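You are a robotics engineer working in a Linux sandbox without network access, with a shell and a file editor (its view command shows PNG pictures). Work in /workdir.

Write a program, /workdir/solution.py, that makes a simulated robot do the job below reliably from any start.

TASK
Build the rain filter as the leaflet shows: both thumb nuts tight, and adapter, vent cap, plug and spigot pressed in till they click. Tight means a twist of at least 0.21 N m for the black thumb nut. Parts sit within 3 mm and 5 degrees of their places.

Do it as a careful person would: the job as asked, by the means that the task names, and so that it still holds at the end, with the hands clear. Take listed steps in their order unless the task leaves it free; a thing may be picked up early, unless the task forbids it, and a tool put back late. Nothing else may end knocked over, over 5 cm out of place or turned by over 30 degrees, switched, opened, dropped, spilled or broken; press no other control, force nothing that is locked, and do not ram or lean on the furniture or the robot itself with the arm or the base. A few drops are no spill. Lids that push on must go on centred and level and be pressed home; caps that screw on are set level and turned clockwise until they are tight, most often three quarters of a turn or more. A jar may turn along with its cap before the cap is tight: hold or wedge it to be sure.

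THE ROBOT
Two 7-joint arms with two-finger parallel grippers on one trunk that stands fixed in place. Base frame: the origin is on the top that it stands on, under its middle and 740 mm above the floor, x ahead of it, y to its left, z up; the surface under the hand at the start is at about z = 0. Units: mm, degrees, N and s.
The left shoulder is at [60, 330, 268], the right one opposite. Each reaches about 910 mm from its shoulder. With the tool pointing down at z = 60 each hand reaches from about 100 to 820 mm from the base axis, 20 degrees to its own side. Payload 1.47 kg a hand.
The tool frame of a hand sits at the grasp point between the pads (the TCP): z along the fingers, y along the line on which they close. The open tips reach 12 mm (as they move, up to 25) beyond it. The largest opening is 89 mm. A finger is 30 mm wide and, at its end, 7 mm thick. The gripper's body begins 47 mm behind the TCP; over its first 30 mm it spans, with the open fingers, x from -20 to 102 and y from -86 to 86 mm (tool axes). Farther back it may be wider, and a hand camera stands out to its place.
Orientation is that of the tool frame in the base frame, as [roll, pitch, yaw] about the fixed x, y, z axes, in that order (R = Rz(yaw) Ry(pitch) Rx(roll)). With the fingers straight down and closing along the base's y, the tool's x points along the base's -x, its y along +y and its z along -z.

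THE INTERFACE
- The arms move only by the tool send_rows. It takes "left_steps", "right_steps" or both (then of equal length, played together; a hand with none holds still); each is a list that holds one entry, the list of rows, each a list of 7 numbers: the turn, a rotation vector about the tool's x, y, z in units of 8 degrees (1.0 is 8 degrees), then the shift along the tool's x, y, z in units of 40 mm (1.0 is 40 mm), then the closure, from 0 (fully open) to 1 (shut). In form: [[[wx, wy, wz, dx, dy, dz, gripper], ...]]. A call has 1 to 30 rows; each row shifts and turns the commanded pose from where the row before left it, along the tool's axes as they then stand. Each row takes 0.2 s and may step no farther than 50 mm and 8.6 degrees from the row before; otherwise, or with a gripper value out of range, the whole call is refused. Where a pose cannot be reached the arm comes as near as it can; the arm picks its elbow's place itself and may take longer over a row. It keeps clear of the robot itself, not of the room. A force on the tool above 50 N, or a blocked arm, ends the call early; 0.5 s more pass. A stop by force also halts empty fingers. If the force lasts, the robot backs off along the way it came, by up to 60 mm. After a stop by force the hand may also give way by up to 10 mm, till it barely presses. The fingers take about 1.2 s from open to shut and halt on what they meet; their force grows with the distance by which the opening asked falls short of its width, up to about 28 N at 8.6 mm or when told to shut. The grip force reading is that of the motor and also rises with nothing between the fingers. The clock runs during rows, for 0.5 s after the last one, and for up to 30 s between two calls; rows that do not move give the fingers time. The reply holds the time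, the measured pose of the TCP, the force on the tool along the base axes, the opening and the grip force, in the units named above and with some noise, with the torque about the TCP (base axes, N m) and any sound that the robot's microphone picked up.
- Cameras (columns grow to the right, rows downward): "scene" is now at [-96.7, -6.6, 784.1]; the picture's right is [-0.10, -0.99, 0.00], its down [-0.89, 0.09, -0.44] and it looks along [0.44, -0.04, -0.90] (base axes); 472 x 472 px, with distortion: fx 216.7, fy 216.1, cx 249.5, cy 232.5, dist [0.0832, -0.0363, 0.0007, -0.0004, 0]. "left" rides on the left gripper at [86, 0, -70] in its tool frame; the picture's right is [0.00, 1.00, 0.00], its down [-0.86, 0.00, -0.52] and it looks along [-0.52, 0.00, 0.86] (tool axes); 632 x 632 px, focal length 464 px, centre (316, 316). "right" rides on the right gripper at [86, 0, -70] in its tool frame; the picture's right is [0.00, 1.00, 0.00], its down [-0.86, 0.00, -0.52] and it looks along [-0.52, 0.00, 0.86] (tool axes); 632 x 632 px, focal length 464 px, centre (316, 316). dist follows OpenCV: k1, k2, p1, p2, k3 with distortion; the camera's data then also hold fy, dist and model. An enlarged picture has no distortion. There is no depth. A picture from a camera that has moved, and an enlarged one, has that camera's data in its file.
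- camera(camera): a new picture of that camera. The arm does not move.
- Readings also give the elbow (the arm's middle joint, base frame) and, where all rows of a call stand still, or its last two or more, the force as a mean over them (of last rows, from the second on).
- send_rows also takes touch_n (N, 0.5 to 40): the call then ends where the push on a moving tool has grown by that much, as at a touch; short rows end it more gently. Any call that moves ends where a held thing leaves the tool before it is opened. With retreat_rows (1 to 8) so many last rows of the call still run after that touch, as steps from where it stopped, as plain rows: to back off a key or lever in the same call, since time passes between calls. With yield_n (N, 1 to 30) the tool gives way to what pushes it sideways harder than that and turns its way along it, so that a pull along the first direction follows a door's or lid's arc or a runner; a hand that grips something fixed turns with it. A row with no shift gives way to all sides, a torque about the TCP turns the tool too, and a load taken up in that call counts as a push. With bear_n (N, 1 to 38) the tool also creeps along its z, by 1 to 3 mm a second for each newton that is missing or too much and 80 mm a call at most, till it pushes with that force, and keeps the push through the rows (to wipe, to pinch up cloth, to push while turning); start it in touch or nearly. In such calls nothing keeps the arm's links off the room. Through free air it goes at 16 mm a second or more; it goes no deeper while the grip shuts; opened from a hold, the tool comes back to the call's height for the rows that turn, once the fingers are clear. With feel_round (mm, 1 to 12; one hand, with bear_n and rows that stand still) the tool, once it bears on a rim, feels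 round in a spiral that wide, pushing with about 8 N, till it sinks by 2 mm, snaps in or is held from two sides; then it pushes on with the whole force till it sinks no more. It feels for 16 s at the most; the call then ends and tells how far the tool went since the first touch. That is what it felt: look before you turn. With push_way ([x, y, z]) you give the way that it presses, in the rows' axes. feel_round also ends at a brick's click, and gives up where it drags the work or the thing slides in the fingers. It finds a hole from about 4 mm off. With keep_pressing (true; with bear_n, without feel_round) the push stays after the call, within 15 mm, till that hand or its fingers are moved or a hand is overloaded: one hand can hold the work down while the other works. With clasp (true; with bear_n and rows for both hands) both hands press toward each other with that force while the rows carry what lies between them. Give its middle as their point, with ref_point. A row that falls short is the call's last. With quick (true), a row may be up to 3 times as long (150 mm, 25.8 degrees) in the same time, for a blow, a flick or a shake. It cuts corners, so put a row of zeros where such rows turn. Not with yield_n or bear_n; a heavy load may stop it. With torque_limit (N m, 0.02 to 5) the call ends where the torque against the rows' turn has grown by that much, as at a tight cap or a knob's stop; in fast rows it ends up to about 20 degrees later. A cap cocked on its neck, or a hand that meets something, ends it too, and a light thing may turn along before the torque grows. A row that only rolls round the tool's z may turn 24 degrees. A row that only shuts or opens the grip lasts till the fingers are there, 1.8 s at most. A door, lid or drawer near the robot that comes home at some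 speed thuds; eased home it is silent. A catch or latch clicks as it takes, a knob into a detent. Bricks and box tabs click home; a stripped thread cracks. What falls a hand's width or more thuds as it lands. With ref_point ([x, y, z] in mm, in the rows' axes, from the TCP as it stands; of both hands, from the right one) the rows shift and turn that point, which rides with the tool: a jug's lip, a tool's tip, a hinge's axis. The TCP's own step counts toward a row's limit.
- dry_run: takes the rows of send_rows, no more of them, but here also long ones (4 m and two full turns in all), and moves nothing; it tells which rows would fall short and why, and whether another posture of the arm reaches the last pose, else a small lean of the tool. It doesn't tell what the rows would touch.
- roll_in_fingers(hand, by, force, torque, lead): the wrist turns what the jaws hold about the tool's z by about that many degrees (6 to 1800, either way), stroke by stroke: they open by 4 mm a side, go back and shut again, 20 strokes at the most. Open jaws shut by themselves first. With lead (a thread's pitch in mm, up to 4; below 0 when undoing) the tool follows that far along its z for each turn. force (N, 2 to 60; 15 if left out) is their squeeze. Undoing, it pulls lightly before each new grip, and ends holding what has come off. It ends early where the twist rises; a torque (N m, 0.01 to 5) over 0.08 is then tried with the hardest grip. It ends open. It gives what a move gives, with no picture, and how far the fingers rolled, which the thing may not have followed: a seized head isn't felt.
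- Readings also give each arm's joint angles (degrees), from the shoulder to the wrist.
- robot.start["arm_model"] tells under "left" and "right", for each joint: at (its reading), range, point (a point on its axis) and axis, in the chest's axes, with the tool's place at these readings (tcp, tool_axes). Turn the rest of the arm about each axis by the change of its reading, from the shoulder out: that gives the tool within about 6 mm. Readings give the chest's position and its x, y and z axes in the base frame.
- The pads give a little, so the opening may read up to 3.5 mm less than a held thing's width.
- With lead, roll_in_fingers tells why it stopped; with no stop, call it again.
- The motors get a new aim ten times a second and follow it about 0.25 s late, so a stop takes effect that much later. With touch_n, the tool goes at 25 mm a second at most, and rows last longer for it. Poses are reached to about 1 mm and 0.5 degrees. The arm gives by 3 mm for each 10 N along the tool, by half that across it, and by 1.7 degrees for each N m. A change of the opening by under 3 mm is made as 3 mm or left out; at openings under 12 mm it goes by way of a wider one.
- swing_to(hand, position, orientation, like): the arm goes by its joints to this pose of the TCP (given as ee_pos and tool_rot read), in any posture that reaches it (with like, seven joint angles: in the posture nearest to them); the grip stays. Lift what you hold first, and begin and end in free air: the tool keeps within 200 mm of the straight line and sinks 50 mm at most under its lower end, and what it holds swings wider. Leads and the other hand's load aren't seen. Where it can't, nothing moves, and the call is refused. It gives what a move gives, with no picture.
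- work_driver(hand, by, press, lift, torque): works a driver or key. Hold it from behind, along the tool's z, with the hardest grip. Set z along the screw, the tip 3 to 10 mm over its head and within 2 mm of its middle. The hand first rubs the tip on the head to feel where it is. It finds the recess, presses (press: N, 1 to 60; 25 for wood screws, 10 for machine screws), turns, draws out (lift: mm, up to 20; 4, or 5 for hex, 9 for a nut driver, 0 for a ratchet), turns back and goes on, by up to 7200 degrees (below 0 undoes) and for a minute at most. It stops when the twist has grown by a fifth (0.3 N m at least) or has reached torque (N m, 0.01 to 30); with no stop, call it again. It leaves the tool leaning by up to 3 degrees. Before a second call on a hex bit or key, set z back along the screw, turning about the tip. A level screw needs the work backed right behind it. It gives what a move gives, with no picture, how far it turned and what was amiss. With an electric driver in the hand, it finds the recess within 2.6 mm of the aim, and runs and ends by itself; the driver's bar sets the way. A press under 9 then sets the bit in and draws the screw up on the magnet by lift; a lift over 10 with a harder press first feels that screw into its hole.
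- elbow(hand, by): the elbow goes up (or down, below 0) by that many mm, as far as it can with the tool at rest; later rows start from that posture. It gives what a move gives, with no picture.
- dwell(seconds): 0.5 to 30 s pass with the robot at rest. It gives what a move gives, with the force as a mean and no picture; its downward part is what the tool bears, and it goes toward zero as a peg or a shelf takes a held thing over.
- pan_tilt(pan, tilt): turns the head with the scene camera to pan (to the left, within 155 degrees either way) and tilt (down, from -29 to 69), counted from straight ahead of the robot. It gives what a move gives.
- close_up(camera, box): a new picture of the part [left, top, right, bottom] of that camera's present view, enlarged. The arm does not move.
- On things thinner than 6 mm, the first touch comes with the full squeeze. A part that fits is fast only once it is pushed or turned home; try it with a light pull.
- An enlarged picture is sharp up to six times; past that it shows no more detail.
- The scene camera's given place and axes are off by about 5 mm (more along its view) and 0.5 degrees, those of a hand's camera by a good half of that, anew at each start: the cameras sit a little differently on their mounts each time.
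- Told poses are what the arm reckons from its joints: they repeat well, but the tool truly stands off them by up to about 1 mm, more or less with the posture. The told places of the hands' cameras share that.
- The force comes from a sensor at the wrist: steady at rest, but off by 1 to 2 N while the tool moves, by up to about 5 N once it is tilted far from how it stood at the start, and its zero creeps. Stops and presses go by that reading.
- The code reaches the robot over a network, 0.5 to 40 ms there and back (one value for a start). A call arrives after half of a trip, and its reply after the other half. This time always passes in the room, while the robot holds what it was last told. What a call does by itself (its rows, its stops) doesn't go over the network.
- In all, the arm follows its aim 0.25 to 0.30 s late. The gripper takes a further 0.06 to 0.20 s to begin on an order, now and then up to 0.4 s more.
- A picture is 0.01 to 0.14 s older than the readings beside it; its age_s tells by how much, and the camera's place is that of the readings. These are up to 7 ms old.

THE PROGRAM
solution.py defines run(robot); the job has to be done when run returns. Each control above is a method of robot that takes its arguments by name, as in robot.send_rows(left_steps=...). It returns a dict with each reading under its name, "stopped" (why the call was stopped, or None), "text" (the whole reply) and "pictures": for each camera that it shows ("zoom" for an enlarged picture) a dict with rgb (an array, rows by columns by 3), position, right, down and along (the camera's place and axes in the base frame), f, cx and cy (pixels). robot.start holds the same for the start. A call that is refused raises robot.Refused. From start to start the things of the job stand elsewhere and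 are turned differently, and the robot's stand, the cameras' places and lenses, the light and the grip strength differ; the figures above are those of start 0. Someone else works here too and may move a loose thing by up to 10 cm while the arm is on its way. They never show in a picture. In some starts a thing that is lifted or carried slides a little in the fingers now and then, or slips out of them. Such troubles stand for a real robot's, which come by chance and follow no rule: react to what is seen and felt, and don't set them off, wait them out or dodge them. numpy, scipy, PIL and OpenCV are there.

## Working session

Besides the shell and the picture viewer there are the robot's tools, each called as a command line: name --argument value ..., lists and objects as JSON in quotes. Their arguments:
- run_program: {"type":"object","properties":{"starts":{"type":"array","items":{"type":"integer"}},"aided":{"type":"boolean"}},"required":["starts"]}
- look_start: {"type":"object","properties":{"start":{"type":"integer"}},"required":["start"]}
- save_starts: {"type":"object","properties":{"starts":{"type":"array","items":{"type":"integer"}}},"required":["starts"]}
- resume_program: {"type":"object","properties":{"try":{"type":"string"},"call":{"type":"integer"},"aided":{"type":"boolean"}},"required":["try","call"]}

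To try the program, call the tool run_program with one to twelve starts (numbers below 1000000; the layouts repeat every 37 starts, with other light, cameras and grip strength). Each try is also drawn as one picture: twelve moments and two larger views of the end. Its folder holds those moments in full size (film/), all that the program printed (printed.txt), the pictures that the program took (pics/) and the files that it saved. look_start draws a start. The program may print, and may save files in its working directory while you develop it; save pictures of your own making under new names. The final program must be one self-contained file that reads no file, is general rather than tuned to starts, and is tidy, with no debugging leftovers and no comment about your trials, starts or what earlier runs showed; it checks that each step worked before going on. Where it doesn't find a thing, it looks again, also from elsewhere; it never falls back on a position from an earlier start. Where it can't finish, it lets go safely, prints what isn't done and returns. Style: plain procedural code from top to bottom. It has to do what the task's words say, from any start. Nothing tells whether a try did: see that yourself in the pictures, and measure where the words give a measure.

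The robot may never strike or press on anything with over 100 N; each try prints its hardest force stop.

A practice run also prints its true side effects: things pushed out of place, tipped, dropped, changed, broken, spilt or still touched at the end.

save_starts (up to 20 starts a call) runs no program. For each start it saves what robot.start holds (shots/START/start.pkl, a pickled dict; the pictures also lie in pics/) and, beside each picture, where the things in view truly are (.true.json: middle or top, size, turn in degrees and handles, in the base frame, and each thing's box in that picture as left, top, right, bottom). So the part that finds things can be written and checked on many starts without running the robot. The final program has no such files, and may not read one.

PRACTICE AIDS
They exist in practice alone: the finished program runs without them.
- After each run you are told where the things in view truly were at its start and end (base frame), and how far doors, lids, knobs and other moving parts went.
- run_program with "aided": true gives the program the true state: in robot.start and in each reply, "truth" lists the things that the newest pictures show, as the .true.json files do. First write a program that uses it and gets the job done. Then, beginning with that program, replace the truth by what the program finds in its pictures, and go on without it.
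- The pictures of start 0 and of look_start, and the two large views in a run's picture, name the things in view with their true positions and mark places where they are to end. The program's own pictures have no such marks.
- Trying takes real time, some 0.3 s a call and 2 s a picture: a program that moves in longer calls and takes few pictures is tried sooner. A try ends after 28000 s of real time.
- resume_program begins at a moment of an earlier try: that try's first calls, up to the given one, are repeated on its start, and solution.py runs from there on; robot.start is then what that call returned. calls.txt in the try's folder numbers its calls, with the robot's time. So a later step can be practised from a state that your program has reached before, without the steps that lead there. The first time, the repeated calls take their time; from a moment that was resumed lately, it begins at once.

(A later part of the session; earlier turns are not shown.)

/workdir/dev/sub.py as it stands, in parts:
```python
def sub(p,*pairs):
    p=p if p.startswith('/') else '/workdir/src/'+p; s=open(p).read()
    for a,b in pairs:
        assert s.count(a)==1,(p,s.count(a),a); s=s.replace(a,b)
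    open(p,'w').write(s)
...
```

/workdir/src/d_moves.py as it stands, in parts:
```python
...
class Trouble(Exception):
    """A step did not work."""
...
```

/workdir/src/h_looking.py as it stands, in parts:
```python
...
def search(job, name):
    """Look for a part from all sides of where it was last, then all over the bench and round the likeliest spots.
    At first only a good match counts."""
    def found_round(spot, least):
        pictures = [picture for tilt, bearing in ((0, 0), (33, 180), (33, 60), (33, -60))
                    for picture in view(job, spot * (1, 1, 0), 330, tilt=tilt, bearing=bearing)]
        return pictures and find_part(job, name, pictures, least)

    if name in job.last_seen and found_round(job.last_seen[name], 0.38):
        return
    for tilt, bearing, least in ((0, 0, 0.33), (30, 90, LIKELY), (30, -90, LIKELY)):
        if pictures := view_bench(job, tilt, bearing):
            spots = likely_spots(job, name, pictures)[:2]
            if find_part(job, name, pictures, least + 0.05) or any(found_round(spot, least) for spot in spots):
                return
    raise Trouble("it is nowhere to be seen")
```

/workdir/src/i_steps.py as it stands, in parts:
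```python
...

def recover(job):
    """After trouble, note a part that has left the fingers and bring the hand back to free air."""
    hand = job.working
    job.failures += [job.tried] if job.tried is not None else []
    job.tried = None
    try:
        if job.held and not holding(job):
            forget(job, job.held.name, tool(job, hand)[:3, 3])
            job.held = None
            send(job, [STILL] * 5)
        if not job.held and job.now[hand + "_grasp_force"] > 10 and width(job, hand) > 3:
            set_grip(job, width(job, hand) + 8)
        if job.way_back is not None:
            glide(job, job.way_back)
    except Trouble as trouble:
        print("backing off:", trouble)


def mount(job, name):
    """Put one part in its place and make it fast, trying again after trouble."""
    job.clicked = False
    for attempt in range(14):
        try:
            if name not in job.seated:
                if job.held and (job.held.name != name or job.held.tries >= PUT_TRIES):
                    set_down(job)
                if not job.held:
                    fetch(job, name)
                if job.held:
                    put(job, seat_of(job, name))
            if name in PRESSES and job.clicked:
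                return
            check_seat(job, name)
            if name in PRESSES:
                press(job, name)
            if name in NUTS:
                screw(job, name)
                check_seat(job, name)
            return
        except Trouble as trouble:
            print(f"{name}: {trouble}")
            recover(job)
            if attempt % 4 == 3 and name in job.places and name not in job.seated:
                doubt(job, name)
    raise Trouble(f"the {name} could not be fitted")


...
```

```bash
cd /workdir && cat src/c_arm.py src/d_moves.py
```

```text
# ---------------------------------------------------------------- the arms' geometry

JOINT_MARGIN = np.array([8, 6, 8, 4, 8, 6, 18])
JOINT_WEIGHT = np.array([1, 1.2, 0.8, 0.8, 0.5, 0.5, 0.25])
PARKED = np.array([-150.0, -20, 0, 110, 0, 90, 0])


def chain(arm, angles):
    """For each row of joint angles, how each of the seven links stands against the start."""
    change = np.radians(np.atleast_2d(angles) - arm["at"])
    links, total = [], np.eye(4)
    for k in range(7):
        cross, angle = np.cross(np.eye(3), arm["axis"][k]), change[:, k, None, None]
        step = np.tile(np.eye(4), (len(change), 1, 1))
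        step[:, :3, :3] += np.sin(angle) * cross + (1 - np.cos(angle)) * (cross @ cross)
        step[:, :3, 3] = arm["point"][k] - step[:, :3, :3] @ arm["point"][k]
        total = total @ step
        links.append(total)
    return np.stack(links, 1)


def tool_poses(arm, angles):
    return chain(arm, angles)[:, 6] @ arm["tool"]


def describe_arm(start, hand):
    """Joint axes and a string of balls that wraps the links, as they stand at the start."""
    model = start["arm_model"][hand]
    chest = frame(start["chest position"], np.transpose(start["chest axes"]))
    point, axis = carry(chest, model["point"]), unit(np.array(model["axis"]) @ chest[:3, :3].T)
    arm = dict(at=np.array(model["at"]), range=np.array(model["range"]), point=point, axis=axis,
               tool=read_pose(start, hand))
    arm["range"][5, 0] = 0  # the wrist shakes where it passes through straight
    arm["clockwise"] = np.sign(axis[6] @ arm["tool"][:3, 2])
    shoulder, top, elbow, wrist, knuckle = point[1], point[2], point[3], point[4], point[6]
    upper, fore = unit(top - shoulder), axis[4] * np.sign(axis[4] @ (wrist - elbow))
    bend = wrist - fore * (fore @ (wrist - elbow))
    side = 1 if hand == "right" else -1
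    shoulder_side, elbow_side, wrist_side = side * axis[1], -side * axis[3], side * axis[5]
    spans = [(0, shoulder - 120 * UP, shoulder, 47),
             (1, shoulder + 80 * shoulder_side, shoulder + 75 * shoulder_side + 70 * upper, 48),
             (1, shoulder + 55 * shoulder_side + 100 * upper, shoulder + 150 * upper, 47),
             (2, shoulder + 190 * upper, elbow, 46),
             (3, elbow + 70 * elbow_side, bend + 60 * elbow_side + 60 * fore, 44),
             (3, bend + 40 * elbow_side + 90 * fore, bend + 140 * fore, 44),
             (4, bend + 180 * fore, wrist - 100 * fore, 42),
             (4, wrist - 70 * fore + 30 * wrist_side, wrist + 45 * wrist_side, 36),
             (5, wrist, knuckle, 42), (5, knuckle, knuckle - 105 * arm["tool"][:3, 2], 42)]
    balls = []
    for link, begin, end, radius in spans:
        for part in np.linspace(0, 1, int(np.linalg.norm(end - begin) / 45) + 2):
            balls.append([link, radius, *(begin + part * (end - begin))])
    balls = np.array(balls)
    arm.update(ball_link=balls[:, 0].astype(int), ball_radius=balls[:, 1], ball_place=balls[:, 2:])
    return arm


def link_balls(arm, angles):
    links = chain(arm, angles)[:, arm["ball_link"]]
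    return np.einsum("nbij,bj->nbi", links[..., :3, :3], arm["ball_place"]) + links[..., :3, 3]


def solve_angles(arm, poses, angles, pull=0.1, rounds=45):
    """From these angles, joint angles that give each pose, and whether they do. A pull keeps the elbow up."""
    angles = np.array(angles, float)
    low, high = arm["range"][:, 0] + JOINT_MARGIN, arm["range"][:, 1] - JOINT_MARGIN
    for k in range(rounds):
        links = chain(arm, angles)
        tools = links[:, 6] @ arm["tool"]
        axes = np.einsum("njab,jb->nja", links[..., :3, :3], arm["axis"])
        points = np.einsum("njab,jb->nja", links[..., :3, :3], arm["point"]) + links[..., :3, 3]
        slopes = np.concatenate([np.cross(axes, tools[:, None, :3, 3] - points) / 250, axes], 2).transpose(0, 2, 1)
        twist = Rotation.from_matrix(poses[:, :3, :3] @ tools[:, :3, :3].transpose(0, 2, 1)).as_rotvec()
        miss = np.c_[(poses[:, :3, 3] - tools[:, :3, 3]) / 250, twist]
        size = np.linalg.norm(miss, axis=1)
        if not np.any(pull) and size.max() < 2e-4:
            break
        drift = -np.radians(angles) * (0, 0, 1, 0, 0.15, 0, 0) * pull * (k < rounds - 10)
        wanted = miss * np.minimum(1, 0.5 / np.maximum(size, 1e-9))[:, None] - np.einsum("nij,nj->ni", slopes, drift)
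        stiffness = slopes @ slopes.transpose(0, 2, 1) + np.eye(6) * (1e-4 + 0.02 * np.minimum(size, 1))[:, None, None]
        step = np.einsum("nij,ni->nj", slopes, np.linalg.solve(stiffness, wanted[..., None])[..., 0]) + drift
        angles = np.clip(angles + np.degrees(step), low, high)
    return angles, size < 1e-3


def first_angles(arm, poses):
    """A rough posture for each pose: facing it, elbow up, the wrist rolled about right."""
    wrists = poses[:, :3, 3] - 250 * poses[:, :3, 2] - arm["point"][1]
    angles = np.tile([0.0, 0, 0, 100, 0, 80, 0], (len(poses), 1))
    angles[:, 0] = np.degrees(np.arctan2(wrists[:, 1], wrists[:, 0])) * np.sign(arm["axis"][0, 2])
    links = chain(arm, angles)[:, 6]
    twist = Rotation.from_matrix((poses @ inverse(links @ arm["tool"]))[:, :3, :3]).as_quat(canonical=True)
    along = np.einsum("ni,ni->n", twist[:, :3], links[:, :3, :3] @ arm["axis"][6])
    angles[:, 6] = np.degrees(2 * np.arctan2(along, twist[:, 3]))
    return angles


def awkwardness(arm, angles):
    """A cost for postures near the joints' ends, with the elbow swung out or with the arm stretched."""
    room = np.minimum(angles - arm["range"][:, 0], arm["range"][:, 1] - angles)
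    return ((np.maximum(1 - room / (30, 25, 30, 22, 30, 25, 45), 0) ** 2).sum(-1) * 4
            + (angles[..., 2] / 60) ** 2 + np.maximum(1 - angles[..., 3] / 60, 0) * 4)


# ---------------------------------------------------------------- moving an arm

HANDS = ("left", "right")
OPEN = 88.8
STILL = [0.0] * 6
HARDEST_PUSH = 47.0
BODY_POINTS = skin(HAND_BODY, 14)


class Trouble(Exception):
    """A step did not work."""


def call(job, control, **arguments):
    """Call the robot, and note its readings and whether something has clicked in and not popped out again."""
    try:
        reply = getattr(job.robot, control)(**arguments)
    except job.robot.Refused as refusal:
        raise Trouble(f"{control} was refused: {refusal}")
    job.now = job.now if control == "camera" else reply
    heard = str(reply.get("heard"))
    job.clicked = (job.clicked or "snap" in heard) and "pop" not in heard
    return reply


def tool(job, hand):
    return read_pose(job.now, hand)


def posture(job, hand):
    return np.array(job.now[hand + "_joint angles"], float)


def width(job, hand):
    return job.now[hand + "_grip_width"]


def force(job, hand):
    return np.array(job.now.get(hand + "_mean force", job.now[hand + "_force"]), float)


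def other(hand):
    return HANDS[hand == "left"]


def room(job, without=()):
    """The shape of everything that stands about."""
    return BENCH + TRUNK + [solid for name, pose in job.places.items() if name not in without
                            for solid in placed(SHAPES[name], pose)]


def arm_shape(job, hand, angles):
    arm = job.arms[hand]
    balls = [ball(radius + 22, frame(place)) for radius, place in zip(arm["ball_radius"], link_balls(arm, angles)[0])]
    return balls + placed(finger_shape(OPEN) + HAND_BODY, tool_poses(arm, angles)[0])


def hand_points(opening, step):
    return np.vstack([skin(finger_shape(opening), step), BODY_POINTS])


def load_points(job, step):
    """Points on the working hand and on what it holds."""
    held = [carry(job.held.pose, skin(SHAPES[job.held.name], step))] if job.held else []
    return np.vstack([hand_points(width(job, job.working), step), *held])


def link_room(arm, angles, obstacles):
    """How far the links stay from the obstacles, and the hand from the robot itself, in each posture."""
    balls, moving = link_balls(arm, angles), arm["ball_link"] > 0
    inner = arm["ball_link"] < 3
    hull = carry_each(tool_poses(arm, angles), HULL_PLACES)
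    own = np.linalg.norm(hull[:, :, None] - balls[:, None, inner], axis=-1) - arm["ball_radius"][inner]
    return np.min([clearance(obstacles, balls[:, moving], arm["ball_radius"][moving]),
                   (own.min(2) - HULL_RADII).min(1) - 10, clearance(ARM_BASES, hull, HULL_RADII)], 0)


def least_room(job):
    """The room that the arm needs; more for a part that is not yet held, as it may come to sit a little off."""
    return 4.0 if job.held else 6.0


def reach(job, hand, poses, obstacles):
    """For each tool pose, the posture and its cost (infinite where there is none)."""
    arm = job.arms[hand]
    seeds = first_angles(arm, poses)
    seeds = np.vstack([seeds, seeds + (-45, -30, 45, 30, 0, 0, 0), seeds + (45, -30, -45, 30, 0, 0, 0)])
    pulls = np.repeat([[0.15], [0.0], [0.0]], len(poses), 0)
    angles, arrived = solve_angles(arm, np.tile(poses, (3, 1, 1)), seeds, pulls)
    cost = np.full(len(angles), np.inf)
    if arrived.any():
        free = link_room(arm, angles[arrived], obstacles)
        cost[arrived] = np.where(free > least_room(job), awkwardness(arm, angles[arrived]) + (30 - free) / 10, np.inf)
    best = cost.reshape(3, -1).argmin(0) * len(poses) + np.arange(len(poses))
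    return angles[best], cost[best]


def follow(job, hand, angles, poses):
    """The postures in which the arm passes through these poses from these angles on, or None."""
    postures = []
    for pose in poses:
        angles, arrived = solve_angles(job.arms[hand], pose[None], np.atleast_2d(angles), pull=0, rounds=25)
        if not arrived[0]:
            return None
        postures.append(angles[0])
    return np.array(postures)


def shortest_way(stops, open_way, blocked):
    """The shortest chain of stops from the first to the second whose legs are all open; or None."""
    lengths, tested = np.linalg.norm((stops[:, None] - stops) * JOINT_WEIGHT, axis=2) + 12, set()
    for a, b in blocked:
        lengths[a, b] = lengths[b, a] = 0
    for attempt in range(1500):
        before, order = dijkstra(lengths, indices=1, return_predecessors=True)[1], [0]
        while before[order[-1]] >= 0:
            order.append(before[order[-1]])
        if len(order) == 1:
            return None
        for a, b in set(zip(order, order[1:])) - tested:
            if not open_way(stops[a], stops[b]):
                lengths[a, b] = lengths[b, a] = 0
                blocked.append((a, b))
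                break
            tested.add((a, b))
        else:
            return stops[order]


def route(job, goal):
    """Postures that lead the working arm clear of everything to the goal posture, if need be the way it came."""
    hand = job.working
    arm, ends = job.arms[hand], np.array([posture(job, hand), goal])
    obstacles = room(job) + arm_shape(job, other(hand), posture(job, other(hand)))
    points = load_points(job, 10)

    def room_at(angles):
        hand_room = clearance(obstacles, carry_each(tool_poses(arm, angles), points))
        return np.minimum(link_room(arm, angles, obstacles), hand_room)

    at_ends, end_poses = room_at(ends), tool_poses(arm, ends)

    def free(angles):
        return room_at(angles) >= np.minimum(18, (at_ends - 1.5 + 0.4 * np.abs(angles[:, None] - ends).max(2)).min(1))

    def open_way(a, b):
        path = np.linspace(a, b, int(np.abs((b - a) * JOINT_WEIGHT).max() / 1.5) + 2)
        return free(path[::5]).all() and free(path).all()

    if open_way(*ends):
        return ends
    near = [shift(z=height) @ end_poses for height in (35, 70, 130, 220)]
    near += [end_poses @ shift(z=-back) for back in (40, 90)]
    pairs = [solve_angles(arm, poses, ends, pull=0.05)[0] for poses in near]
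    pairs += [ends * (1, 0, 0, 0, 0, 0, 1) + PARKED * (0, 1, 1, 1, 1, 1, 0)]
    plain, stops, blocked = np.vstack(pairs + [pair.mean(0) for pair in pairs] + job.trails[hand][-8:]), ends, []
    for scatter in (0, 4, 7, 10, 14):
        more = np.clip(plain + job.chance.normal(0, scatter, plain.shape) / JOINT_WEIGHT, *(arm["range"].T * 0.97))
        stops = np.vstack([stops, more[free(more)]])
        if (way := shortest_way(stops, open_way, blocked)) is not None:
            return way
    raise Trouble(f"no free way for the {hand} arm")


def swing(job, angles):
    """Swing the working arm straight to a posture; where the robot declines, lead the tool along the same way."""
    hand = job.working
    *between, pose = tool_poses(job.arms[hand], np.linspace(posture(job, hand), angles, 5)[1:])
    try:
        reply = call(job, "swing_to", hand=hand, position=pose[:3, 3].tolist(), like=angles.tolist(),
                     orientation=Rotation.from_matrix(pose[:3, :3]).as_euler("xyz", degrees=True).tolist())
    except Trouble:
        for stop in [*between, pose]:
            glide(job, stop)
    else:
        if reply["stopped"]:
            raise Trouble(f"the {hand} arm was stopped: {reply['stopped']}")


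def travel(job, goal):
    """Bring the working arm through free air to a posture."""
    stops, job.way_back = route(job, goal), None
    job.trails[job.working] += list(stops[:-1])
    for begin, end in zip(stops, stops[1:]):
        legs = np.abs((end - begin) / (55, 45, 55, 55, 90, 70, 150)).max()
        for angles in np.linspace(begin, end, int(np.ceil(legs)) + 1)[1:] if legs > 0.005 else []:
            swing(job, angles)


def park(job, hand):
    job.working = hand
    if np.abs(posture(job, hand) - PARKED).max() > 8:
        travel(job, PARKED)


def work_with(job, hand):
    park(job, other(hand))
    job.working = hand


def send(job, rows, **options):
    """Send the working hand rows of a turn (degrees) and a shift (mm), which may end with a new opening (mm);
    tell whether something stopped them."""
    hand, steps = job.working, []
    for row in rows:
        job.openings[hand] = float(np.clip(row[6], 0, OPEN)) if len(row) > 6 else job.openings[hand]
        steps.append([*(np.array(row[:6], float) / (8, 8, 8, 40, 40, 40)).tolist(), 1 - job.openings[hand] / OPEN])
    return bool(call(job, "send_rows", **{hand + "_steps": [steps]}, **options)["stopped"])


def rows_to(begin, end, step):
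    """Rows that take the tool along a straight line."""
    twist, way = turn_of(inverse(begin) @ end), end[:3, 3] - begin[:3, 3]
    count = int(min(28, max(np.linalg.norm(way) / step, np.linalg.norm(twist) / 6) + 1))
    return [[*twist / count, *(begin @ turn(*twist * k / count))[:3, :3].T @ way / count] for k in range(count)]


def nudge(job, way):
    """Shift the tool a little along the base's axes, and let it come to rest."""
    return send(job, [[0, 0, 0, *tool(job, job.working)[:3, :3].T @ way], STILL, STILL])


def glide(job, pose, within=2.0):
    """Move the tool straight through free air to a pose, and correct until it is there."""
    for attempt in range(5):
        left_over = inverse(tool(job, job.working)) @ pose
        off = max(np.linalg.norm(left_over[:3, 3]), np.linalg.norm(turn_of(left_over)))
        if off < (within if attempt < 4 else 2.0):
            return
        rows = np.array(rows_to(tool(job, job.working), pose, 20.0)) * (1.0 if off > 1.5 else 0.6)
        if attempt < 4 and send(job, [*rows, STILL]) and (job.held or "left the tool" not in job.now["stopped"]):
            raise Trouble("the hand was stopped: " + job.now["stopped"])
    raise Trouble("the hand fell short")


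def feel_toward(job, pose, touch=5.0, step=3.0):
    """Move the tool slowly toward a pose till it touches something; give how far it stays short."""
    begin = tool(job, job.working)
    send(job, rows_to(begin, pose, step), touch_n=touch)
    return (pose[:3, 3] - tool(job, job.working)[:3, 3]) @ unit(pose[:3, 3] - begin[:3, 3])


def force_at_rest(job):
    send(job, [STILL] * 3)
    return force(job, job.working)


def ease(job, wanted):
    """Give way till the force on the tool is about as wanted."""
    for attempt in range(8):
        load = force(job, job.working) - wanted
        if np.linalg.norm(load) < 3.5:
            break
        nudge(job, load * 0.3)


def push_home(job, way, unloaded, furthest):
    """Push harder and harder, giving way to the sides, till something clicks or the tool has gone too far."""
    begin = tool(job, job.working)
    for stroke in range(30):
        load = force(job, job.working) - unloaded
        push = -load @ way
        if job.clicked or push > HARDEST_PUSH or (tool(job, job.working) - begin)[:3, 3] @ way > furthest:
            break
        if nudge(job, way * np.clip((HARDEST_PUSH + 1 - push) / 4, 0.8, 3.0) + (load + push * way) * 0.2):
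            break


def set_grip(job, opening):
    send(job, [[*STILL, opening]])
```

```bash
cd /workdir && cat src/e_grips.py src/f_fitting.py; cat dev/build.sh dev/dbg.sh dev/only.py; ls runs | tail -30
```

```text
# ---------------------------------------------------------------- choosing a grip

def spins(count):
    return np.array([turn(z=360 * k / count) for k in range(count)])


def both_ways(*leans):
    return sorted({side * lean for lean in leans for side in (-1, 1)})


def grips_at(height, span, leans, depths, sides=(0,), across=turn(), cost=0.0, upright=0.0):
    """Grips on a point of a part's axis. The tool leans about the closing line; the point lies a depth
    behind the finger tips and a little to one side of their middle."""
    point = shift(z=height) @ across @ turn(x=180)
    return [SimpleNamespace(span=span, pose=point @ turn(y=lean) @ shift(side, 0, depth - tip_reach(span)),
                            cost=cost + abs(abs(lean) - upright) / 12 + rank * 0.8 + abs(side) / 3)
            for lean in leans for rank, depth in enumerate(depths) for side in sides]


def end_grips(low, high):
    """Grips on the two ends of a part that lies on its side."""
    return grips_at((low + high) / 2, high - low, (0,), (6, 3), SIDES, turn(x=90), cost=8)


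def presses_at(height, opening, leans, spin=0.0, upright=0.0):
    """Ways to set the finger tips, or their leading edges, 5 mm off a part's face at this height."""
    point = shift(z=height + 5) @ turn(z=spin) @ turn(x=180)
    return [SimpleNamespace(span=opening, cost=abs(abs(lean) - upright) / 10,
                            pose=point @ turn(y=lean) @ shift(14.5 * np.sign(lean), 0, -tip_reach(opening)))
            for lean in leans]


LEANS, SIDES = both_ways(0, 12, 25, 38, 50, 65, 80, 90, 102), both_ways(0, 7)
FROM_BELOW = both_ways(115, 130, 145, 160)  # leans for a part that is upside down
STOPPER_GRIPS = grips_at(20, 26, both_ways(45, 60, 70, 80, 90, 100, 115), (8, 5, 2), upright=80)
# On the barb, with the fingers' edges just behind the spigot's shoulder, so that they can push it.
BARB = 14.0
BARB_GRIPS = [grip for lean, depths in ((90, (8, 5)), (80, (3,)), (70, (1,)), (60, (-3,))) for side in (-1, 1)
              for grip in grips_at(23.5, BARB, (side * lean,), depths, (side * 15.3,), cost=-5, upright=90)]
# By the faces, best at the middle of the top edge, else round the rim; or, when it lies flat, by its long edges.
RIM_POINTS = [shift(39 * x, 0, 31 * z) @ turn(y=np.degrees(np.arctan2(x, z)))
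              for x in (-1, 0, 1) for z in (-1, 0, 1) if x or z]
PLATE_GRIPS = (grips_at(62, 6, both_ways(0, 12, 25, 38), (8,))
               + [grip for point in RIM_POINTS
                  for grip in grips_at(36, 6, both_ways(0, 25, 50), (11, 4), both_ways(0, 12), point, cost=6)]
               + [grip for lean, depth in ((12, -1.6), (25, -5.3)) for way in (-90, 90)
                  for grip in grips_at(36, 72, (-lean, lean), (depth,), SIDES, turn(x=way), cost=12)])
GRIPS = {
    "basket": grips_at(64, 56, LEANS, (9, 4)) + grips_at(6, 49.5, FROM_BELOW, (9,)),
    "ball": grips_at(0, 36, (0,), (4,), SIDES),
    **dict.fromkeys(SLOTS, PLATE_GRIPS),
    "lid": [grip for way in (-90, 90) for grip in grips_at(16, 12, both_ways(0, 12, 25), (9, 4), across=turn(z=way))],
    **dict.fromkeys(NUTS, grips_at(10, NUT_WIDTH, LEANS, (6, 3, 0), SIDES)
                    + grips_at(6, NUT_WIDTH, FROM_BELOW, (3,), SIDES) + end_grips(0, 16)),
    "adapter": (grips_at(33, 57.8, LEANS, (11, 5)) + grips_at(33, 80.6, LEANS, (11,), across=turn(z=90), cost=3)
                + [grip for way in (0, 90) for grip in grips_at(4, 49, FROM_BELOW, (3,), SIDES, turn(z=way))]),
    "vent cap": (grips_at(9, 24, LEANS, (5, 2, -1), SIDES) + grips_at(5, 24, FROM_BELOW, (2,), (-4, 4))
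                 + end_grips(0, 19)),
    "plug": STOPPER_GRIPS + grips_at(6, 26, FROM_BELOW, (3,), (-4, 4)) + end_grips(-13, 22),
    "spigot": BARB_GRIPS + STOPPER_GRIPS + end_grips(-13, 41),
}
PRESSES = {"adapter": presses_at(23, 42, (0,), 90),
           "vent cap": presses_at(19, 0, both_ways(0, 20, 40)),
           "plug": presses_at(22, 0, both_ways(40, 55, 70, 82), upright=70),
           "spigot": presses_at(22, 16, both_ways(55, 70, 82), upright=70)}
DRAGS = [grip for spin in range(0, 360, 45) for grip in presses_at(0, 0, (0, 25), spin)]
SYMMETRY = {name: spins(2) if name in SLOTS or name == "adapter" else spins(24) for name in GRIPS}
SYMMETRY["lid"] = spins(1)
SYMMETRY["ball"] = np.array([spin @ turn(x=x, y=y) for spin in spins(24)
                             for x, y in [(0, y) for y in both_ways(0, 8, 16, 30)] + [(x, 0) for x in both_ways(10)]])
HOVER, LIFT = 60.0, 70.0


def hand_options(job, name, pose, grip, obstacles, slacks, way_out):
    """The tool poses at which this grip fits on a part at a pose, the widest safe opening for each, and their costs."""
    poses = pose @ SYMMETRY[name] @ grip.pose
    poses = poses[poses[:, 2, 2] < -0.12]
    if not len(poses):
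        return poses, np.zeros(0), np.zeros(0)
    margin, opening = np.full(len(poses), -np.inf), np.zeros(len(poses))
    floor, others = obstacles[:1], obstacles[1:]
    shut = carry_each(poses, hand_points(grip.span, 4))
    fits = np.flatnonzero((clearance(floor, shut, enough=8) > 1) & (clearance(others, shut, enough=8) > 1))
    for slack in slacks if len(fits) else []:
        wide = min(grip.span + slack, OPEN)
        points = hand_points(wide, 4)
        way_in = np.vstack([points, points[::3] - (0, 0, 20), points[::3] - (0, 0, 45)])
        free = clearance(others, carry_each(poses[fits], way_in), enough=8)
        free = np.minimum(free, clearance(others, shut[fits, ::2] + way_out, enough=8))
        free = np.minimum(free, (wide - grip.span) / 2 + 1 if slack else 8)
        better = free > margin[fits] + 0.3
        margin[fits[better]], opening[fits[better]] = free[better], wide
    failed = np.zeros(len(poses))
    for failure in job.failures:
        failed += np.abs((poses - failure)[:, :3] * (15, 15, 15, 0.2)).max((1, 2)) < 2
    keep = (margin > 0.7) & (failed < 3)
    poses, opening, margin, failed = poses[keep], opening[keep], margin[keep], failed[keep]
    tilt = angle_from_up(-poses[:, :3, 2])
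    sight_lines = np.hstack([carry_each(poses, np.linspace((0, 0, 15), (86, 0, -100), 30)),
                             carry_each(poses, np.linspace((0, 0, 15), (86, 0, -70), 30)) + 2 * way_out])
    blind = clearance(others, sight_lines, enough=8) < 2 if len(poses) else 0
    return poses, opening, 8 / (margin + 0.5) + (tilt / 35) ** 2 + 5 * blind + 4 * failed


def best_option(job, hand, options, obstacles, way_out):
    """The cheapest of these options that the arm can reach and leave again, both backward and by the motions in
    way_out; or None."""
    poses, openings, costs = options
    obstacles = obstacles + arm_shape(job, other(hand), PARKED)
    for first in range(0, len(poses), 48):
        order = np.argsort(costs)[first:first + 48]
        angles, arm_costs = reach(job, hand, poses[order], obstacles)
        totals = costs[order] + arm_costs + np.abs(angles[:, 6]) / 200
        found = []
        for k in np.argsort(totals)[:min(6, np.isfinite(totals).sum())]:
            if found and min(option.cost for option in found) < totals[k] + 0.5:
                break
            pose = poses[order[k]]
            backed = follow(job, hand, angles[k], [pose @ shift(z=-back) for back in (HOVER / 2, HOVER)])
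            lifted = follow(job, hand, angles[k], [motion @ pose for motion in way_out])
            if backed is None or lifted is None:
                continue
            free = link_room(job.arms[hand], np.vstack([angles[k], backed, lifted]), obstacles).min()
            passed = np.array([pose, pose @ shift(z=-HOVER), way_out[-1] @ pose, shift(z=50) @ way_out[-1] @ pose])
            if free > least_room(job) and clearance(obstacles, carry_each(passed, BODY_POINTS), enough=5).min() > 3:
                found.append(SimpleNamespace(hand=hand, pose=pose, opening=openings[order[k]], backed=backed[-1],
                                             angles=angles[k], lifted=lifted[-1],
                                             cost=totals[k] + max(10 - free, 0) + (hand != job.working) * 0.4))
        if found:
            return min(found, key=lambda option: option.cost)
    return None


def takes_of(job, name, pose, grips=None):
    """Each grip that takes a part from a pose, the plainest first, with the best option of each hand."""
    obstacles, known = room(job, without=[name]), room(job, without=[name, "verge"])
    for grip in sorted(GRIPS[name] if grips is None else grips, key=lambda grip: grip.cost):
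        options = hand_options(job, name, pose, grip, known, (22.0, 13.0, 7.0), 40 * UP)
        for hand in HANDS:
            if take := best_option(job, hand, options, obstacles, [shift(z=LIFT / 2), shift(z=LIFT)]):
                yield grip, take


def backing(place, way, back, slant):
    """The motion that draws a part back from its place against the way in. With a slant, it swings aside as it
    comes out, and the hand rolls up a little."""
    pivot, swung = frame(place[:3, 3] + 4 * way), slant * np.sqrt(back / 17)
    return pivot @ turn(z=swung) @ turn(*-0.3 * swung * way) @ inverse(pivot) @ frame(-way * back)


def plan_put(job, hand, name, grip, goal):
    """The best option for bringing a part in this grip to a goal; or None. The spigot can be pushed home by its
    barb only; where that leaves the hand no room before the port, it goes in on a slant."""
    pushed_in = name == "spigot" and goal.seat
    if pushed_in and grip.span != BARB:
        return None
    obstacles = room(job, without=[name])
    options = hand_options(job, name, goal.pose, grip, obstacles, (12.0, 6.0), -goal.way * goal.lead / 2)
    for slant in (0, -33, 33) if pushed_in else (0,):
        way_out = [backing(goal.pose, goal.way, goal.lead * part, slant) for part in (0.3, 0.6, 1)]
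        if option := best_option(job, hand, options, obstacles, way_out):
            option.slant = slant
            return option


def plan_move(job, name, takes, goal):
    """The best of these ways to take a part that also brings it to a goal; or None."""
    best = None
    for grip, take in takes:
        if best and best.cost < grip.cost + 3.5:
            break
        put = plan_put(job, take.hand, name, grip, goal)
        if put and (not best or grip.cost + take.cost + put.cost < best.cost):
            best = SimpleNamespace(grip=grip, take=take, cost=grip.cost + take.cost + put.cost)
    return best


def plan_reach(job, name, pose, grips, slacks, way_out):
    """The best hand and grip for working on a part that stays where it is."""
    obstacles, found = room(job, without=[name]), []
    for grip in grips:
        options = hand_options(job, name, pose, grip, obstacles, slacks, way_out)
        found += [(option.cost + grip.cost, option, grip) for hand in HANDS
                  if (option := best_option(job, hand, options, obstacles, [frame(way_out)]))]
    if not found:
        raise Trouble("no hand reaches it")
    return min(found, key=lambda each: each[0])[1:]


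# ---------------------------------------------------------------- fitting shapes to pictures

def picture_from(shot, eye, robot):
    """A picture with its brightness evened out, the camera's pose and the shape of the robot's parts in view."""
    rgb = cv2.GaussianBlur(shot["rgb"].astype(np.float32), (0, 0), 0.7)
    return SimpleNamespace(rgb=rgb / max(np.median(rgb[::4, ::4]), 40), eye=eye, robot=robot, f=shot["f"],
                           middle=np.array([shot["cx"], shot["cy"]]) - 0.5, size=np.array(rgb.shape[1::-1]))


def project(picture, points):
    local = (points - picture.eye[:3, 3]) @ picture.eye[:3, :3]
    return local[..., :2] / np.maximum(local[..., 2:], 1e-3) * picture.f + picture.middle


def in_picture(picture, pixels):
    return ((pixels > 3) & (pixels < picture.size - 4)).all(-1)


def sample(image, pixels):
    return cv2.remap(image, pixels.astype(np.float32), None, cv2.INTER_LINEAR, borderMode=cv2.BORDER_REPLICATE)


def visible_outline(picture, shape, hiders):
    eye = picture.eye[:3, 3]
    points, tangents = outline(shape, eye, max(np.linalg.norm(shape[0]["at"][:3, 3] - eye) * 5 / picture.f, 1.2))
    keep = in_picture(picture, project(picture, points))
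    keep[keep] = in_sight(points[keep], eye, shape + hiders)
    return points[keep], tangents[keep]


def edge_profiles(picture, points, tangents, pose, reach):
    """How strong an edge lies at each half pixel across the outline, how the outline moves with the pose, and how
    much each point counts: more where few others run its way."""
    pixels = project(picture, points)
    along = unit(project(picture, points + 0.1 * tangents) - pixels)
    across = along[:, ::-1] * (-1, 1)
    line = pixels[:, None] + across[:, None] * np.arange(-reach - 0.5, reach + 0.6, 0.5)[:, None]
    values = sum(sample(picture.rgb, line + k * along[:, None]) for k in (-2, 0, 2)) / 3
    strength = np.linalg.norm(values[:, 2:] - values[:, :-2], axis=2)
    ways = [np.tile(axis, (len(points), 1)) for axis in pose[:3, :3].T]
    ways += [np.cross(np.radians(axis), points - pose[:3, 3]) for axis in pose[:3, :3].T]
    slopes = np.transpose([((project(picture, points + 0.01 * way) - pixels) * across).sum(1) / 0.01 for way in ways])
    rarity = (across @ np.linalg.inv(across.T @ across + 3 * np.eye(2)) * across).sum(1)
    return strength, slopes, 0.3 + 0.7 * rarity / max(rarity.mean(), 1e-9)


def belief(strength):
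    """From 0 to 1, how surely this is an edge."""
    return strength ** 2 / (strength ** 2 + 0.06 ** 2)


def rough_step(strength, slopes, counts, gone, spread):
    """By narrowing random tries, the step of the pose that puts most of the outline on edges."""
    rng, rows, reach = np.random.default_rng(0), np.arange(len(slopes)), strength.shape[1] // 2
    mean, scatter = np.zeros(6), np.diag(spread ** 2)
    ridges = belief(strength) * (strength >= ndimage.maximum_filter1d(strength, 3))
    for blur in (5, 3.5, 2.5, 2):
        near = ndimage.gaussian_filter1d(ndimage.maximum_filter1d(ridges, int(blur) * 2 - 1), blur / 2)
        near[:, [0, -1]] = near.mean()
        tries = np.vstack([mean, rng.multivariate_normal(mean, scatter, 900)])
        hits = near[rows, np.clip(np.rint(2 * tries @ slopes.T).astype(int) + reach, 0, 2 * reach)]
        best = tries[np.argsort(0.012 * (((gone + tries) / spread) ** 2).sum(1) - hits @ counts / len(counts))[:40]]
        mean, scatter = best[0], np.cov(best.T)
    return mean


def nearest_edges(strength):
    """For each profile, the offset of the edge that counts and the belief in it."""
    reach, rows = strength.shape[1] // 2, np.arange(len(strength))
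    offsets = np.arange(1 - reach, reach) / 2
    before, here, after = strength[:, :-2], strength[:, 1:-1], strength[:, 2:]
    ridges = here * (here >= before) * (here > after)
    best = (ridges * np.exp(-(offsets / reach * 3) ** 2)).argmax(1)
    a, b, c = before[rows, best], here[rows, best], after[rows, best]
    summit = np.clip(0.25 * (a - c) / np.minimum(a - 2 * b + c, -1e-9), -0.3, 0.3)
    return offsets[best] + summit, belief(ridges[rows, best])


def fit(sights, pose, spread, search=12):
    """The pose, within about spread of this one, at which a shape's outline lies on the edges in pictures, and the
    share of the outline that does. Each sight is a picture, the shape and what else may hide it."""
    spread, gone, share = np.array(spread, float), np.zeros(6), 0.0
    for reach in ([search] if search else []) + [3, 2, 2]:
        if reach > 2:
            traced, outlines = pose, [(picture, *visible_outline(picture, placed(shape, pose), hiders))
                                      for picture, shape, hiders in sights]
        since = pose @ inverse(traced)
        profiles = [edge_profiles(picture, carry(since, points), tangents @ since[:3, :3].T, pose, reach)
                    for picture, points, tangents in outlines if len(points)]
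        if sum(len(profile[0]) for profile in profiles) < 10:
            return pose, 0.0
        strength, slopes, counts = (np.concatenate(part) for part in zip(*profiles))
        if reach > 3:
            step = rough_step(strength, slopes, counts, gone, spread)
        else:
            (offsets, sure), step = nearest_edges(strength), np.zeros(6)
            for k in range(8):
                trust = sure / (1 + ((offsets - slopes @ step) / (reach * 0.3)) ** 2) * min(0.5, 60 / len(sure))
                pull = slopes.T * counts * trust
                step = np.linalg.solve(pull @ slopes + np.diag(spread ** -2.0), pull @ offsets - gone / spread ** 2)
            share = np.mean(counts * sure * np.exp(-((offsets - slopes @ step) / 1.2) ** 2))
        pose, gone = nudged(pose, step), gone + step
    return pose, share


def edge_images(picture):
    """For eight directions, how much more each place has an edge that runs that way than any other; at half size."""
    small = cv2.resize(picture.rgb, None, fx=0.5, fy=0.5, interpolation=cv2.INTER_AREA)
    across, down = np.gradient(small, axis=(1, 0))
    ways = np.array([belief(np.linalg.norm(down * float(np.cos(a)) - across * float(np.sin(a)), axis=2) / 2)
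                     for a in np.arange(8) * np.pi / 8])
    blur = max(1.3, 1.2 * picture.f / picture.eye[2, 3])
    return [cv2.GaussianBlur(way, (0, 0), blur) * blur for way in ways - ways.mean(0)]


def sweep(pictures, shape, poses, xs, ys, step, from_above=False):
    """Each pose shifted over the bench to where most of the shape's outline lies on edges, with a score for it."""
    offsets = np.stack(np.meshgrid(xs, ys, [0]), -1).reshape(-1, 1, 3)
    scores = np.zeros((len(poses), len(offsets)))
    for picture in pictures:
        edges = np.array(edge_images(picture))
        for row, pose in zip(scores, poses):
            solids, eye = placed(shape, pose), pose[:3, 3] + 900 * UP if from_above else picture.eye[:3, 3]
            points, tangents = outline(solids, eye, step)
            seen = in_sight(points, eye, solids)
            along = (project(picture, points + tangents) - project(picture, points))[seen]
            way = np.rint(np.arctan2(along[:, 1], along[:, 0]) / np.pi * 8).astype(int) % 8
            pixels = project(picture, offsets + points[seen])
            cells = np.clip(pixels / 2, 0, picture.size // 2 - 1).astype(int)
            row += (edges[way, cells[..., 1], cells[..., 0]] * in_picture(picture, pixels)).mean(1)
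    return [(frame(offsets[row.argmax(), 0]) @ pose, row.max()) for row, pose in zip(scores, poses)]
#!/bin/bash
# build.sh [extra files]: solution.py from src and the extras
cd /workdir; cat src/*.py "$@" > solution.py; python3 -m py_compile solution.py && wc -l solution.py
#!/bin/bash
cd /workdir; dev/build.sh dev/logger.py dev/truth.py dev/debug.py "$@"

_mount0, _call0, _n0 = mount, call, []
class _Spent(Exception): pass
def call(job, control, **a):
    _n0.append(1)
    if len(_n0) > 300: raise _Spent()
    return _call0(job, control, **a)
def mount(job, name):
    _mount0(job, name); _p('RESULT ok', len(_n0)); raise Trouble('stop here')
031_start101
031_start107
031_start108
031_start110
031_start74
031_start75
031_start77
031_start82
031_start90
031_start93
031_start95
031_start99
032_start72
033_start111
033_start112
034_start113
034_start114
034_start115
034_start116
034_start117
034_start118
034_start119
034_start120
034_start121
034_start122
034_start123
034_start124
035_start118
036_start124
037_start113
```

```bash
cd /workdir && grep -c "nowhere" runs/*/printed.txt | grep -v ":0"; for f in $(grep -l "nowhere" runs/0[23]*/printed.txt); do echo == $f; grep -v "^#" $f | head -12; done; ls runs/034_start113; cat dev/debug.py
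```

```text
runs/016_start0/printed.txt:26
runs/024_start45/printed.txt:11
runs/026_start51/printed.txt:11
runs/026_start52/printed.txt:7
runs/026_start63/printed.txt:11
runs/026_start65/printed.txt:11
runs/026_start66/printed.txt:8
runs/028_start55/printed.txt:6
runs/029_start72/printed.txt:1
runs/037_start113/printed.txt:8
== runs/024_start45/printed.txt
vent cap: the fingers did not close on it
vent cap: it is not where it was
vent cap: no hand can take it
vent cap: it is nowhere to be seen
vent cap: it is nowhere to be seen
vent cap: it is nowhere to be seen
vent cap: it is nowhere to be seen
vent cap: it is nowhere to be seen
vent cap: it is nowhere to be seen
vent cap: it is nowhere to be seen
vent cap: it is nowhere to be seen
vent cap: it is nowhere to be seen
== runs/026_start51/printed.txt
adapter: the fingers met something on the way to it
adapter: it does not sit in its place
adapter: it is nowhere to be seen
adapter: it is not where it was
adapter: it is nowhere to be seen
adapter: it is nowhere to be seen
adapter: it is nowhere to be seen
adapter: it is nowhere to be seen
adapter: it is nowhere to be seen
adapter: it is nowhere to be seen
adapter: it is nowhere to be seen
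adapter: it is nowhere to be seen
== runs/026_start52/printed.txt
weir plate: it has slid in the fingers
weir plate: it does not go in
second nut: it does not sit in its place
second nut: it is nowhere to be seen
second nut: it is not where it was
second nut: it lies otherwise than it seemed to
second nut: no hand can take it
second nut: the hand was stopped: stopped in row 4 (left hand): the held thing left the tool; the commanded pose is now the measured one
second nut: it is not where it was
second nut: it is not where it was
second nut: it is nowhere to be seen
second nut: it is nowhere to be seen
== runs/026_start63/printed.txt
adapter: the hand fell short
adapter: the hand was stopped: stopped in row 2 (left hand): the force on the tool passed its limit at 59 N (the readings are from after the stop); the commanded pose is now the measured one
adapter: the hand was stopped: stopped in row 5 (left hand): the force on the tool passed its limit at 65 N (the readings are from after the stop); the commanded pose is now the measured one
adapter: it is nowhere to be seen
adapter: it is nowhere to be seen
adapter: it is nowhere to be seen
adapter: it is nowhere to be seen
adapter: it is nowhere to be seen
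adapter: it is nowhere to be seen
adapter: it is nowhere to be seen
adapter: it is nowhere to be seen
adapter: it is nowhere to be seen
== runs/026_start65/printed.txt
weir plate: the hand was stopped: stopped in row 5 (right hand): the held thing left the tool; the commanded pose is now the measured one
fine screen: it has slid in the fingers
lid: it has slid in the fingers
adapter: it does not go in
adapter: it does not sit in its place
adapter: it is nowhere to be seen
adapter: it is nowhere to be seen
adapter: it is nowhere to be seen
adapter: it is nowhere to be seen
adapter: it is nowhere to be seen
adapter: it is nowhere to be seen
adapter: it is nowhere to be seen
== runs/026_start66/printed.txt
second nut: it does not sit in its place
second nut: it is not where it was
second nut: it is not where it was
second nut: it is nowhere to be seen
second nut: it is nowhere to be seen
second nut: it is nowhere to be seen
second nut: it is nowhere to be seen
second nut: it is nowhere to be seen
second nut: it is nowhere to be seen
second nut: it is nowhere to be seen
second nut: it is nowhere to be seen
second nut: it lies otherwise than it seemed to
== runs/028_start55/printed.txt
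weir plate: it has slid in the fingers
fine screen: it has slid in the fingers
adapter: the right arm was stopped: stopped (right hand): the held thing left the tool; the commanded pose is now the measured one
adapter: no hand can take it
adapter: it is nowhere to be seen
adapter: no hand can take it
adapter: it is nowhere to be seen
adapter: no hand can take it
adapter: it is nowhere to be seen
adapter: it is nowhere to be seen
adapter: no hand can take it
adapter: no hand can take it
== runs/029_start72/printed.txt
basket: forced drop
basket: it has slid in the fingers
basket: this grip does not suit its place
basket: the hand was stopped: stopped in row 5 (right hand): the held thing left the tool; the commanded pose is now the measured one
ball: forced drop
weir plate: forced drop
weir plate: it has slid in the fingers
coarse screen: forced drop
coarse screen: no hand can take it
coarse screen: no hand can take it
coarse screen: it lies otherwise than it seemed to
coarse screen: it does not go in
== runs/037_start113/printed.txt
lid: forced drop
lid: it is nowhere to be seen
lid: it is nowhere to be seen
lid: it is not where it was
lid: it is nowhere to be seen
trying another view: the hand fell short
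lid: it is nowhere to be seen
lid: it is nowhere to be seen
lid: it is nowhere to be seen
lid: it is not where it was
lid: it is nowhere to be seen
lid: it is not where it was
calls.txt
debug.txt
film
film.png
log.pkl
pics
printed.txt
solution.py
states.pkl

import time as _time, copy as _copy, os as _os, traceback as _tb
np.set_printoptions(precision=1, suppress=True, linewidth=160)
_J = [None]
def _p(*a):
    j = _J[0]
    _print(f"[{j.robot.n} {j.now['time_s']:.0f}s]" if j else '', *a, flush=True, file=_dbg)
import builtins as _b
_print, _dbg = _b.print, open('debug.txt', 'w')
def print(*a):
    _p('>>', *a); _print(*a, flush=True)
def _true(job, name, near):
    best = None
    for t in job.robot.truth:
        if TRUE.get(t['name']) == (name if name not in NUTS else 'first nut'):
            d = np.linalg.norm(np.array(t['centre']) - near)
            if best is None or d < best[0]: best = (d, t)
def _err(job, name, pose):
    if name not in MID: return ''
    c = carry(pose, [0, 0, MID[name]]); t = _true(job, name, c)
    if not t: return f'at {c}'
    return f"at {c} err {c - np.array(t['centre'])} tilt {np.degrees(np.arccos(np.clip(pose[2,2],-1,1))):.0f}/{t['tilt']:.0f}"
def _wrap(fname, after=None, before=None):
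    f = globals()[fname]
    def g(*a, **k):
        if hasattr(a[0], 'robot'): _J[0] = a[0]
        if before: before(*a, **k)
        t = _time.process_time()
        try: r = f(*a, **k)
        except Trouble as e:
            _p(f'  !! {fname}: {e}'); raise
        if after: after(r, _time.process_time() - t, *a, **k)
        return r
    globals()[fname] = g
def _dump(job, tag):
    d = {k: v for k, v in vars(job).items() if k not in ('robot',)}
    d['now'] = {k: v for k, v in job.now.items() if k != 'pictures'}
    _pickle.dump((job.robot.n, tag, d), _states); _states.flush()
_states = open('states.pkl', 'wb')
_S = SimpleNamespace(fit=0, match=[], rate=[])
_wrap('fit', lambda r, t, *a, **k: setattr(_S, 'fit', r[1]))
_wrap('match', lambda r, t, *a, **k: _S.match.append(r[1]))
_wrap('rate', lambda r, t, *a, **k: _S.rate.append(r.worth))
def _fresh(*a, **k): _S.match, _S.rate = [0], [0]
_wrap('find_part', lambda r, t, job, name, pics, *a: _p(f'  find {name} n={len(pics)} {max(_S.rate):.2f} {t:.1f}s', _err(job, name, job.places[name]) if r else 'NONE'), _fresh)
_wrap('find_fixture', lambda r, t, job, name, *a: _p(f'  fixture {name} {_S.fit:.2f} {t:.1f}s', (job.places[name][:3, 3], round(heading(job.places[name][:3, 0]), 1)) if r else 'NONE'))
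_wrap('calibrate', lambda r, t, job: _p('  calibrated', job.working, job.working in job.calibrated, job.mounts[job.working][:3, 3]))
_wrap('mount', None, lambda job, name: (_p('== MOUNT', name), _dump(job, name)))
_wrap('look', None, lambda job: _dump(job, 'look'))
_wrap('plan_fetch', lambda r, t, job, name: _p(f'  plan {r[0]} {r[1].take.hand} lean {lean_of(r[1].grip)} span {r[1].grip.span} open {r[1].take.opening:.0f} cost {r[1].cost:.1f} staged {r[2] is not None} {t:.1f}s') if r else _p(f'  no plan {t:.1f}s'))
_wrap('take', lambda r, t, job, name, plan: _p(f'  took w={width(job, job.working)}', _err(job, name, tool(job, job.working) @ job.held.pose)))
_wrap('check_hold', lambda r, t, job, pic: _p(f'  hold {_S.match[1]:.2f}/{max(_S.match):.2f}', _err(job, job.held.name, tool(job, job.working) @ job.held.pose)), _fresh)
_wrap('check_housing', lambda r, t, job, pic: _p(f'  housing {_S.fit:.2f}', job.places['housing'][:3, 3], f"{heading(job.places['housing'][:3, 0]):.2f}"))
_wrap('feel_toward', lambda r, t, job, *a, **k: _p(f'  feel short {r:.1f} F', force(job, job.working), job.now.get('heard') or ''))
_wrap('check_seat', lambda r, t, job, name, *a: _p('  seat', np.round(_S.match[1:], 2).tolist(), _err(job, name, job.places[name])), _fresh)
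_wrap('push_home', lambda r, t, job, way, unl, far: _p(f'  PUSH clicked {job.clicked} F', force(job, job.working) - unl, job.now['stopped'] or ''))
_wrap('drag', None, lambda job, name: _p('  drag', name)); _wrap('put'); _wrap('press'); _wrap('screw'); _wrap('search', None, lambda job, name: _p('  search', name))
_run = run
def run(robot):
    try: _run(Logged(robot))
    except Exception: print(_tb.format_exc()); raise
    _p('END')
```

```bash
cd /workdir && cat > /tmp/e1.py <<'EOF'
exec(open('/workdir/dev/sub.py').read())
sub('src/d_moves.py', ('''    """A step did not work."""

''', '''    """A step did not work."""


class Missing(Trouble):
    """A part was looked for everywhere in vain."""

'''))
sub('src/h_looking.py', ('raise Trouble("it is nowhere to be seen")', 'raise Missing("it is nowhere to be seen")'))
sub('src/i_steps.py', ('''    job.clicked = False
    for attempt in range(14):''', '''    job.clicked, vain_searches = False, 0
    for attempt in range(14):'''), ('''            recover(job)
            if attempt % 4 == 3''', '''            recover(job)
            vain_searches += isinstance(trouble, Missing)
            if vain_searches == 2:
                break
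            if attempt % 4 == 3'''))
EOF
cat dev/sub.py; python3 /tmp/e1.py; grep -n "Missing\|vain" src/*.py; awk 'length>120' src/*.py; dev/build.sh; cp -r src dev/keep/src_ctx13_a
```

```text
def sub(p,*pairs):
    p=p if p.startswith('/') else '/workdir/src/'+p; s=open(p).read()
    for a,b in pairs:
        assert s.count(a)==1,(p,s.count(a),a); s=s.replace(a,b)
    open(p,'w').write(s)
def between(p,a,b,new):
    p=p if p.startswith('/') else '/workdir/src/'+p; s=open(p).read()
    i=s.index(a); j=s.index(b,i) if b else len(s); open(p,'w').write(s[:i]+new+s[j:])
1966 solution.py
Traceback (most recent call last):
  File "/tmp/e1.py", line 2, in <module>
    sub('src/d_moves.py', ('''    """A step did not work."""
    ~~~^^^^^^^^^^^^^^^^^^^^^^^^^^^^^^^^^^^^^^^^^^^^^^^^^^^^^
    
    
    ...<5 lines>...
    
    
    '''))
    ^^^^^
  File "<string>", line 2, in sub
FileNotFoundError: [Errno 2] No such file or directory: '/workdir/src/src/d_moves.py'
```

```bash
cd /workdir && sed -i "s#'src/#'#" /tmp/e1.py && python3 /tmp/e1.py; grep -n "Missing\|vain" src/*.py; awk 'length>120' src/*.py; dev/build.sh; rm -r dev/keep/src_ctx13_a; cp -r src dev/keep/src_ctx13_a
```

```text
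src/d_moves.py:16:class Missing(Trouble):
src/d_moves.py:17:    """A part was looked for everywhere in vain."""
src/h_looking.py:110:    raise Missing("it is nowhere to be seen")
src/i_steps.py:448:    job.clicked, vain_searches = False, 0
src/i_steps.py:470:            vain_searches += isinstance(trouble, Missing)
src/i_steps.py:471:            if vain_searches == 2:
1973 solution.py
```

run_program --starts '[125,126]' --aided false

```text
start 125: the program ran to its end; ended at 864 s after 575 calls; force stops 0; side effects: none; picture: runs/038_start125/film.png
truly, at the start (base frame, mm): weir plate middle [365.0, 200.0, 44.0], turned -90.0 degrees; coarse screen middle [365.0, 158.0, 44.0], turned -90.0 degrees; fine screen middle [365.0, 242.0, 44.0], turned -90.0 degrees; leaf basket middle [97.0, -7.0, 36.0], turned -75.0 degrees; float ball middle [459.0, -246.0, 18.0], turned 167.0 degrees; filter lid middle [390.0, -60.0, 64.0], turned -90.0 degrees; black thumb nut middle [164.0, -198.0, 8.0], turned 4.0 degrees; black thumb nut middle [496.0, -338.0, 8.0], turned -81.0 degrees; downspout adapter middle [480.0, 3.0, 22.0], turned -108.0 degrees; vent cap middle [214.0, -215.0, 10.0], turned 102.0 degrees; drain plug middle [350.0, -319.0, 21.0], turned -59.0 degrees; hose spigot middle [262.0, -330.0, 21.0], turned -85.0 degrees; filter leaflet middle [644.0, -60.0, 133.0], turned -90.0 degrees
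truly, at the end (base frame, mm): leaf basket middle [260.0, 13.0, 56.0], turned -16.0 degrees; filter lid middle [259.0, -60.0, 109.0], turned -90.0 degrees; black thumb nut middle [260.0, -198.0, 108.0], turned 70.0 degrees; black thumb nut middle [260.0, 78.0, 108.0], turned -37.0 degrees; downspout adapter middle [259.0, 12.0, 124.0], turned -90.0 degrees; vent cap middle [259.0, -142.0, 110.0], turned 102.0 degrees; drain plug middle [194.0, 12.0, 42.0], turned -90.0 degrees; hose spigot middle [185.0, -142.0, 60.0], turned -90.0 degrees
the rain filter is built

start 126: the program ran to its end; ended at 872 s after 574 calls; force stops 0; side effects: none; picture: runs/038_start126/film.png
truly, at the start (base frame, mm): weir plate middle [365.0, 300.0, 44.0], turned -90.0 degrees; coarse screen middle [365.0, 258.0, 44.0], turned -90.0 degrees; fine screen middle [365.0, 342.0, 44.0], turned -90.0 degrees; leaf basket middle [85.0, 144.0, 36.0], turned 6.0 degrees; float ball middle [145.0, -140.0, 18.0], turned -67.0 degrees; filter lid middle [390.0, 40.0, 64.0], turned -90.0 degrees; black thumb nut middle [348.0, -244.0, 16.0], turned 65.0 degrees; black thumb nut middle [49.0, -145.0, 8.0], turned -67.0 degrees; downspout adapter middle [217.0, 350.0, 22.0], turned -67.0 degrees; vent cap middle [354.0, -108.0, 10.0], turned -175.0 degrees; drain plug middle [243.0, -192.0, 25.0], turned -90.0 degrees; hose spigot middle [263.0, -235.0, 21.0], turned -85.0 degrees; filter leaflet middle [611.0, 46.0, 133.0], turned -94.0 degrees
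truly, at the end (base frame, mm): leaf basket middle [260.0, 113.0, 56.0], turned 6.0 degrees; filter lid middle [260.0, 39.0, 109.0], turned -90.0 degrees; black thumb nut middle [260.0, 178.0, 108.0], turned 47.0 degrees; black thumb nut middle [260.0, -98.0, 108.0], turned -31.0 degrees; downspout adapter middle [260.0, 111.0, 124.0], turned -90.0 degrees; vent cap middle [260.0, -43.0, 110.0], turned -173.0 degrees; drain plug middle [194.0, 112.0, 42.0], turned -90.0 degrees; hose spigot middle [185.0, -42.0, 60.0], turned -90.0 degrees
the rain filter is built
```

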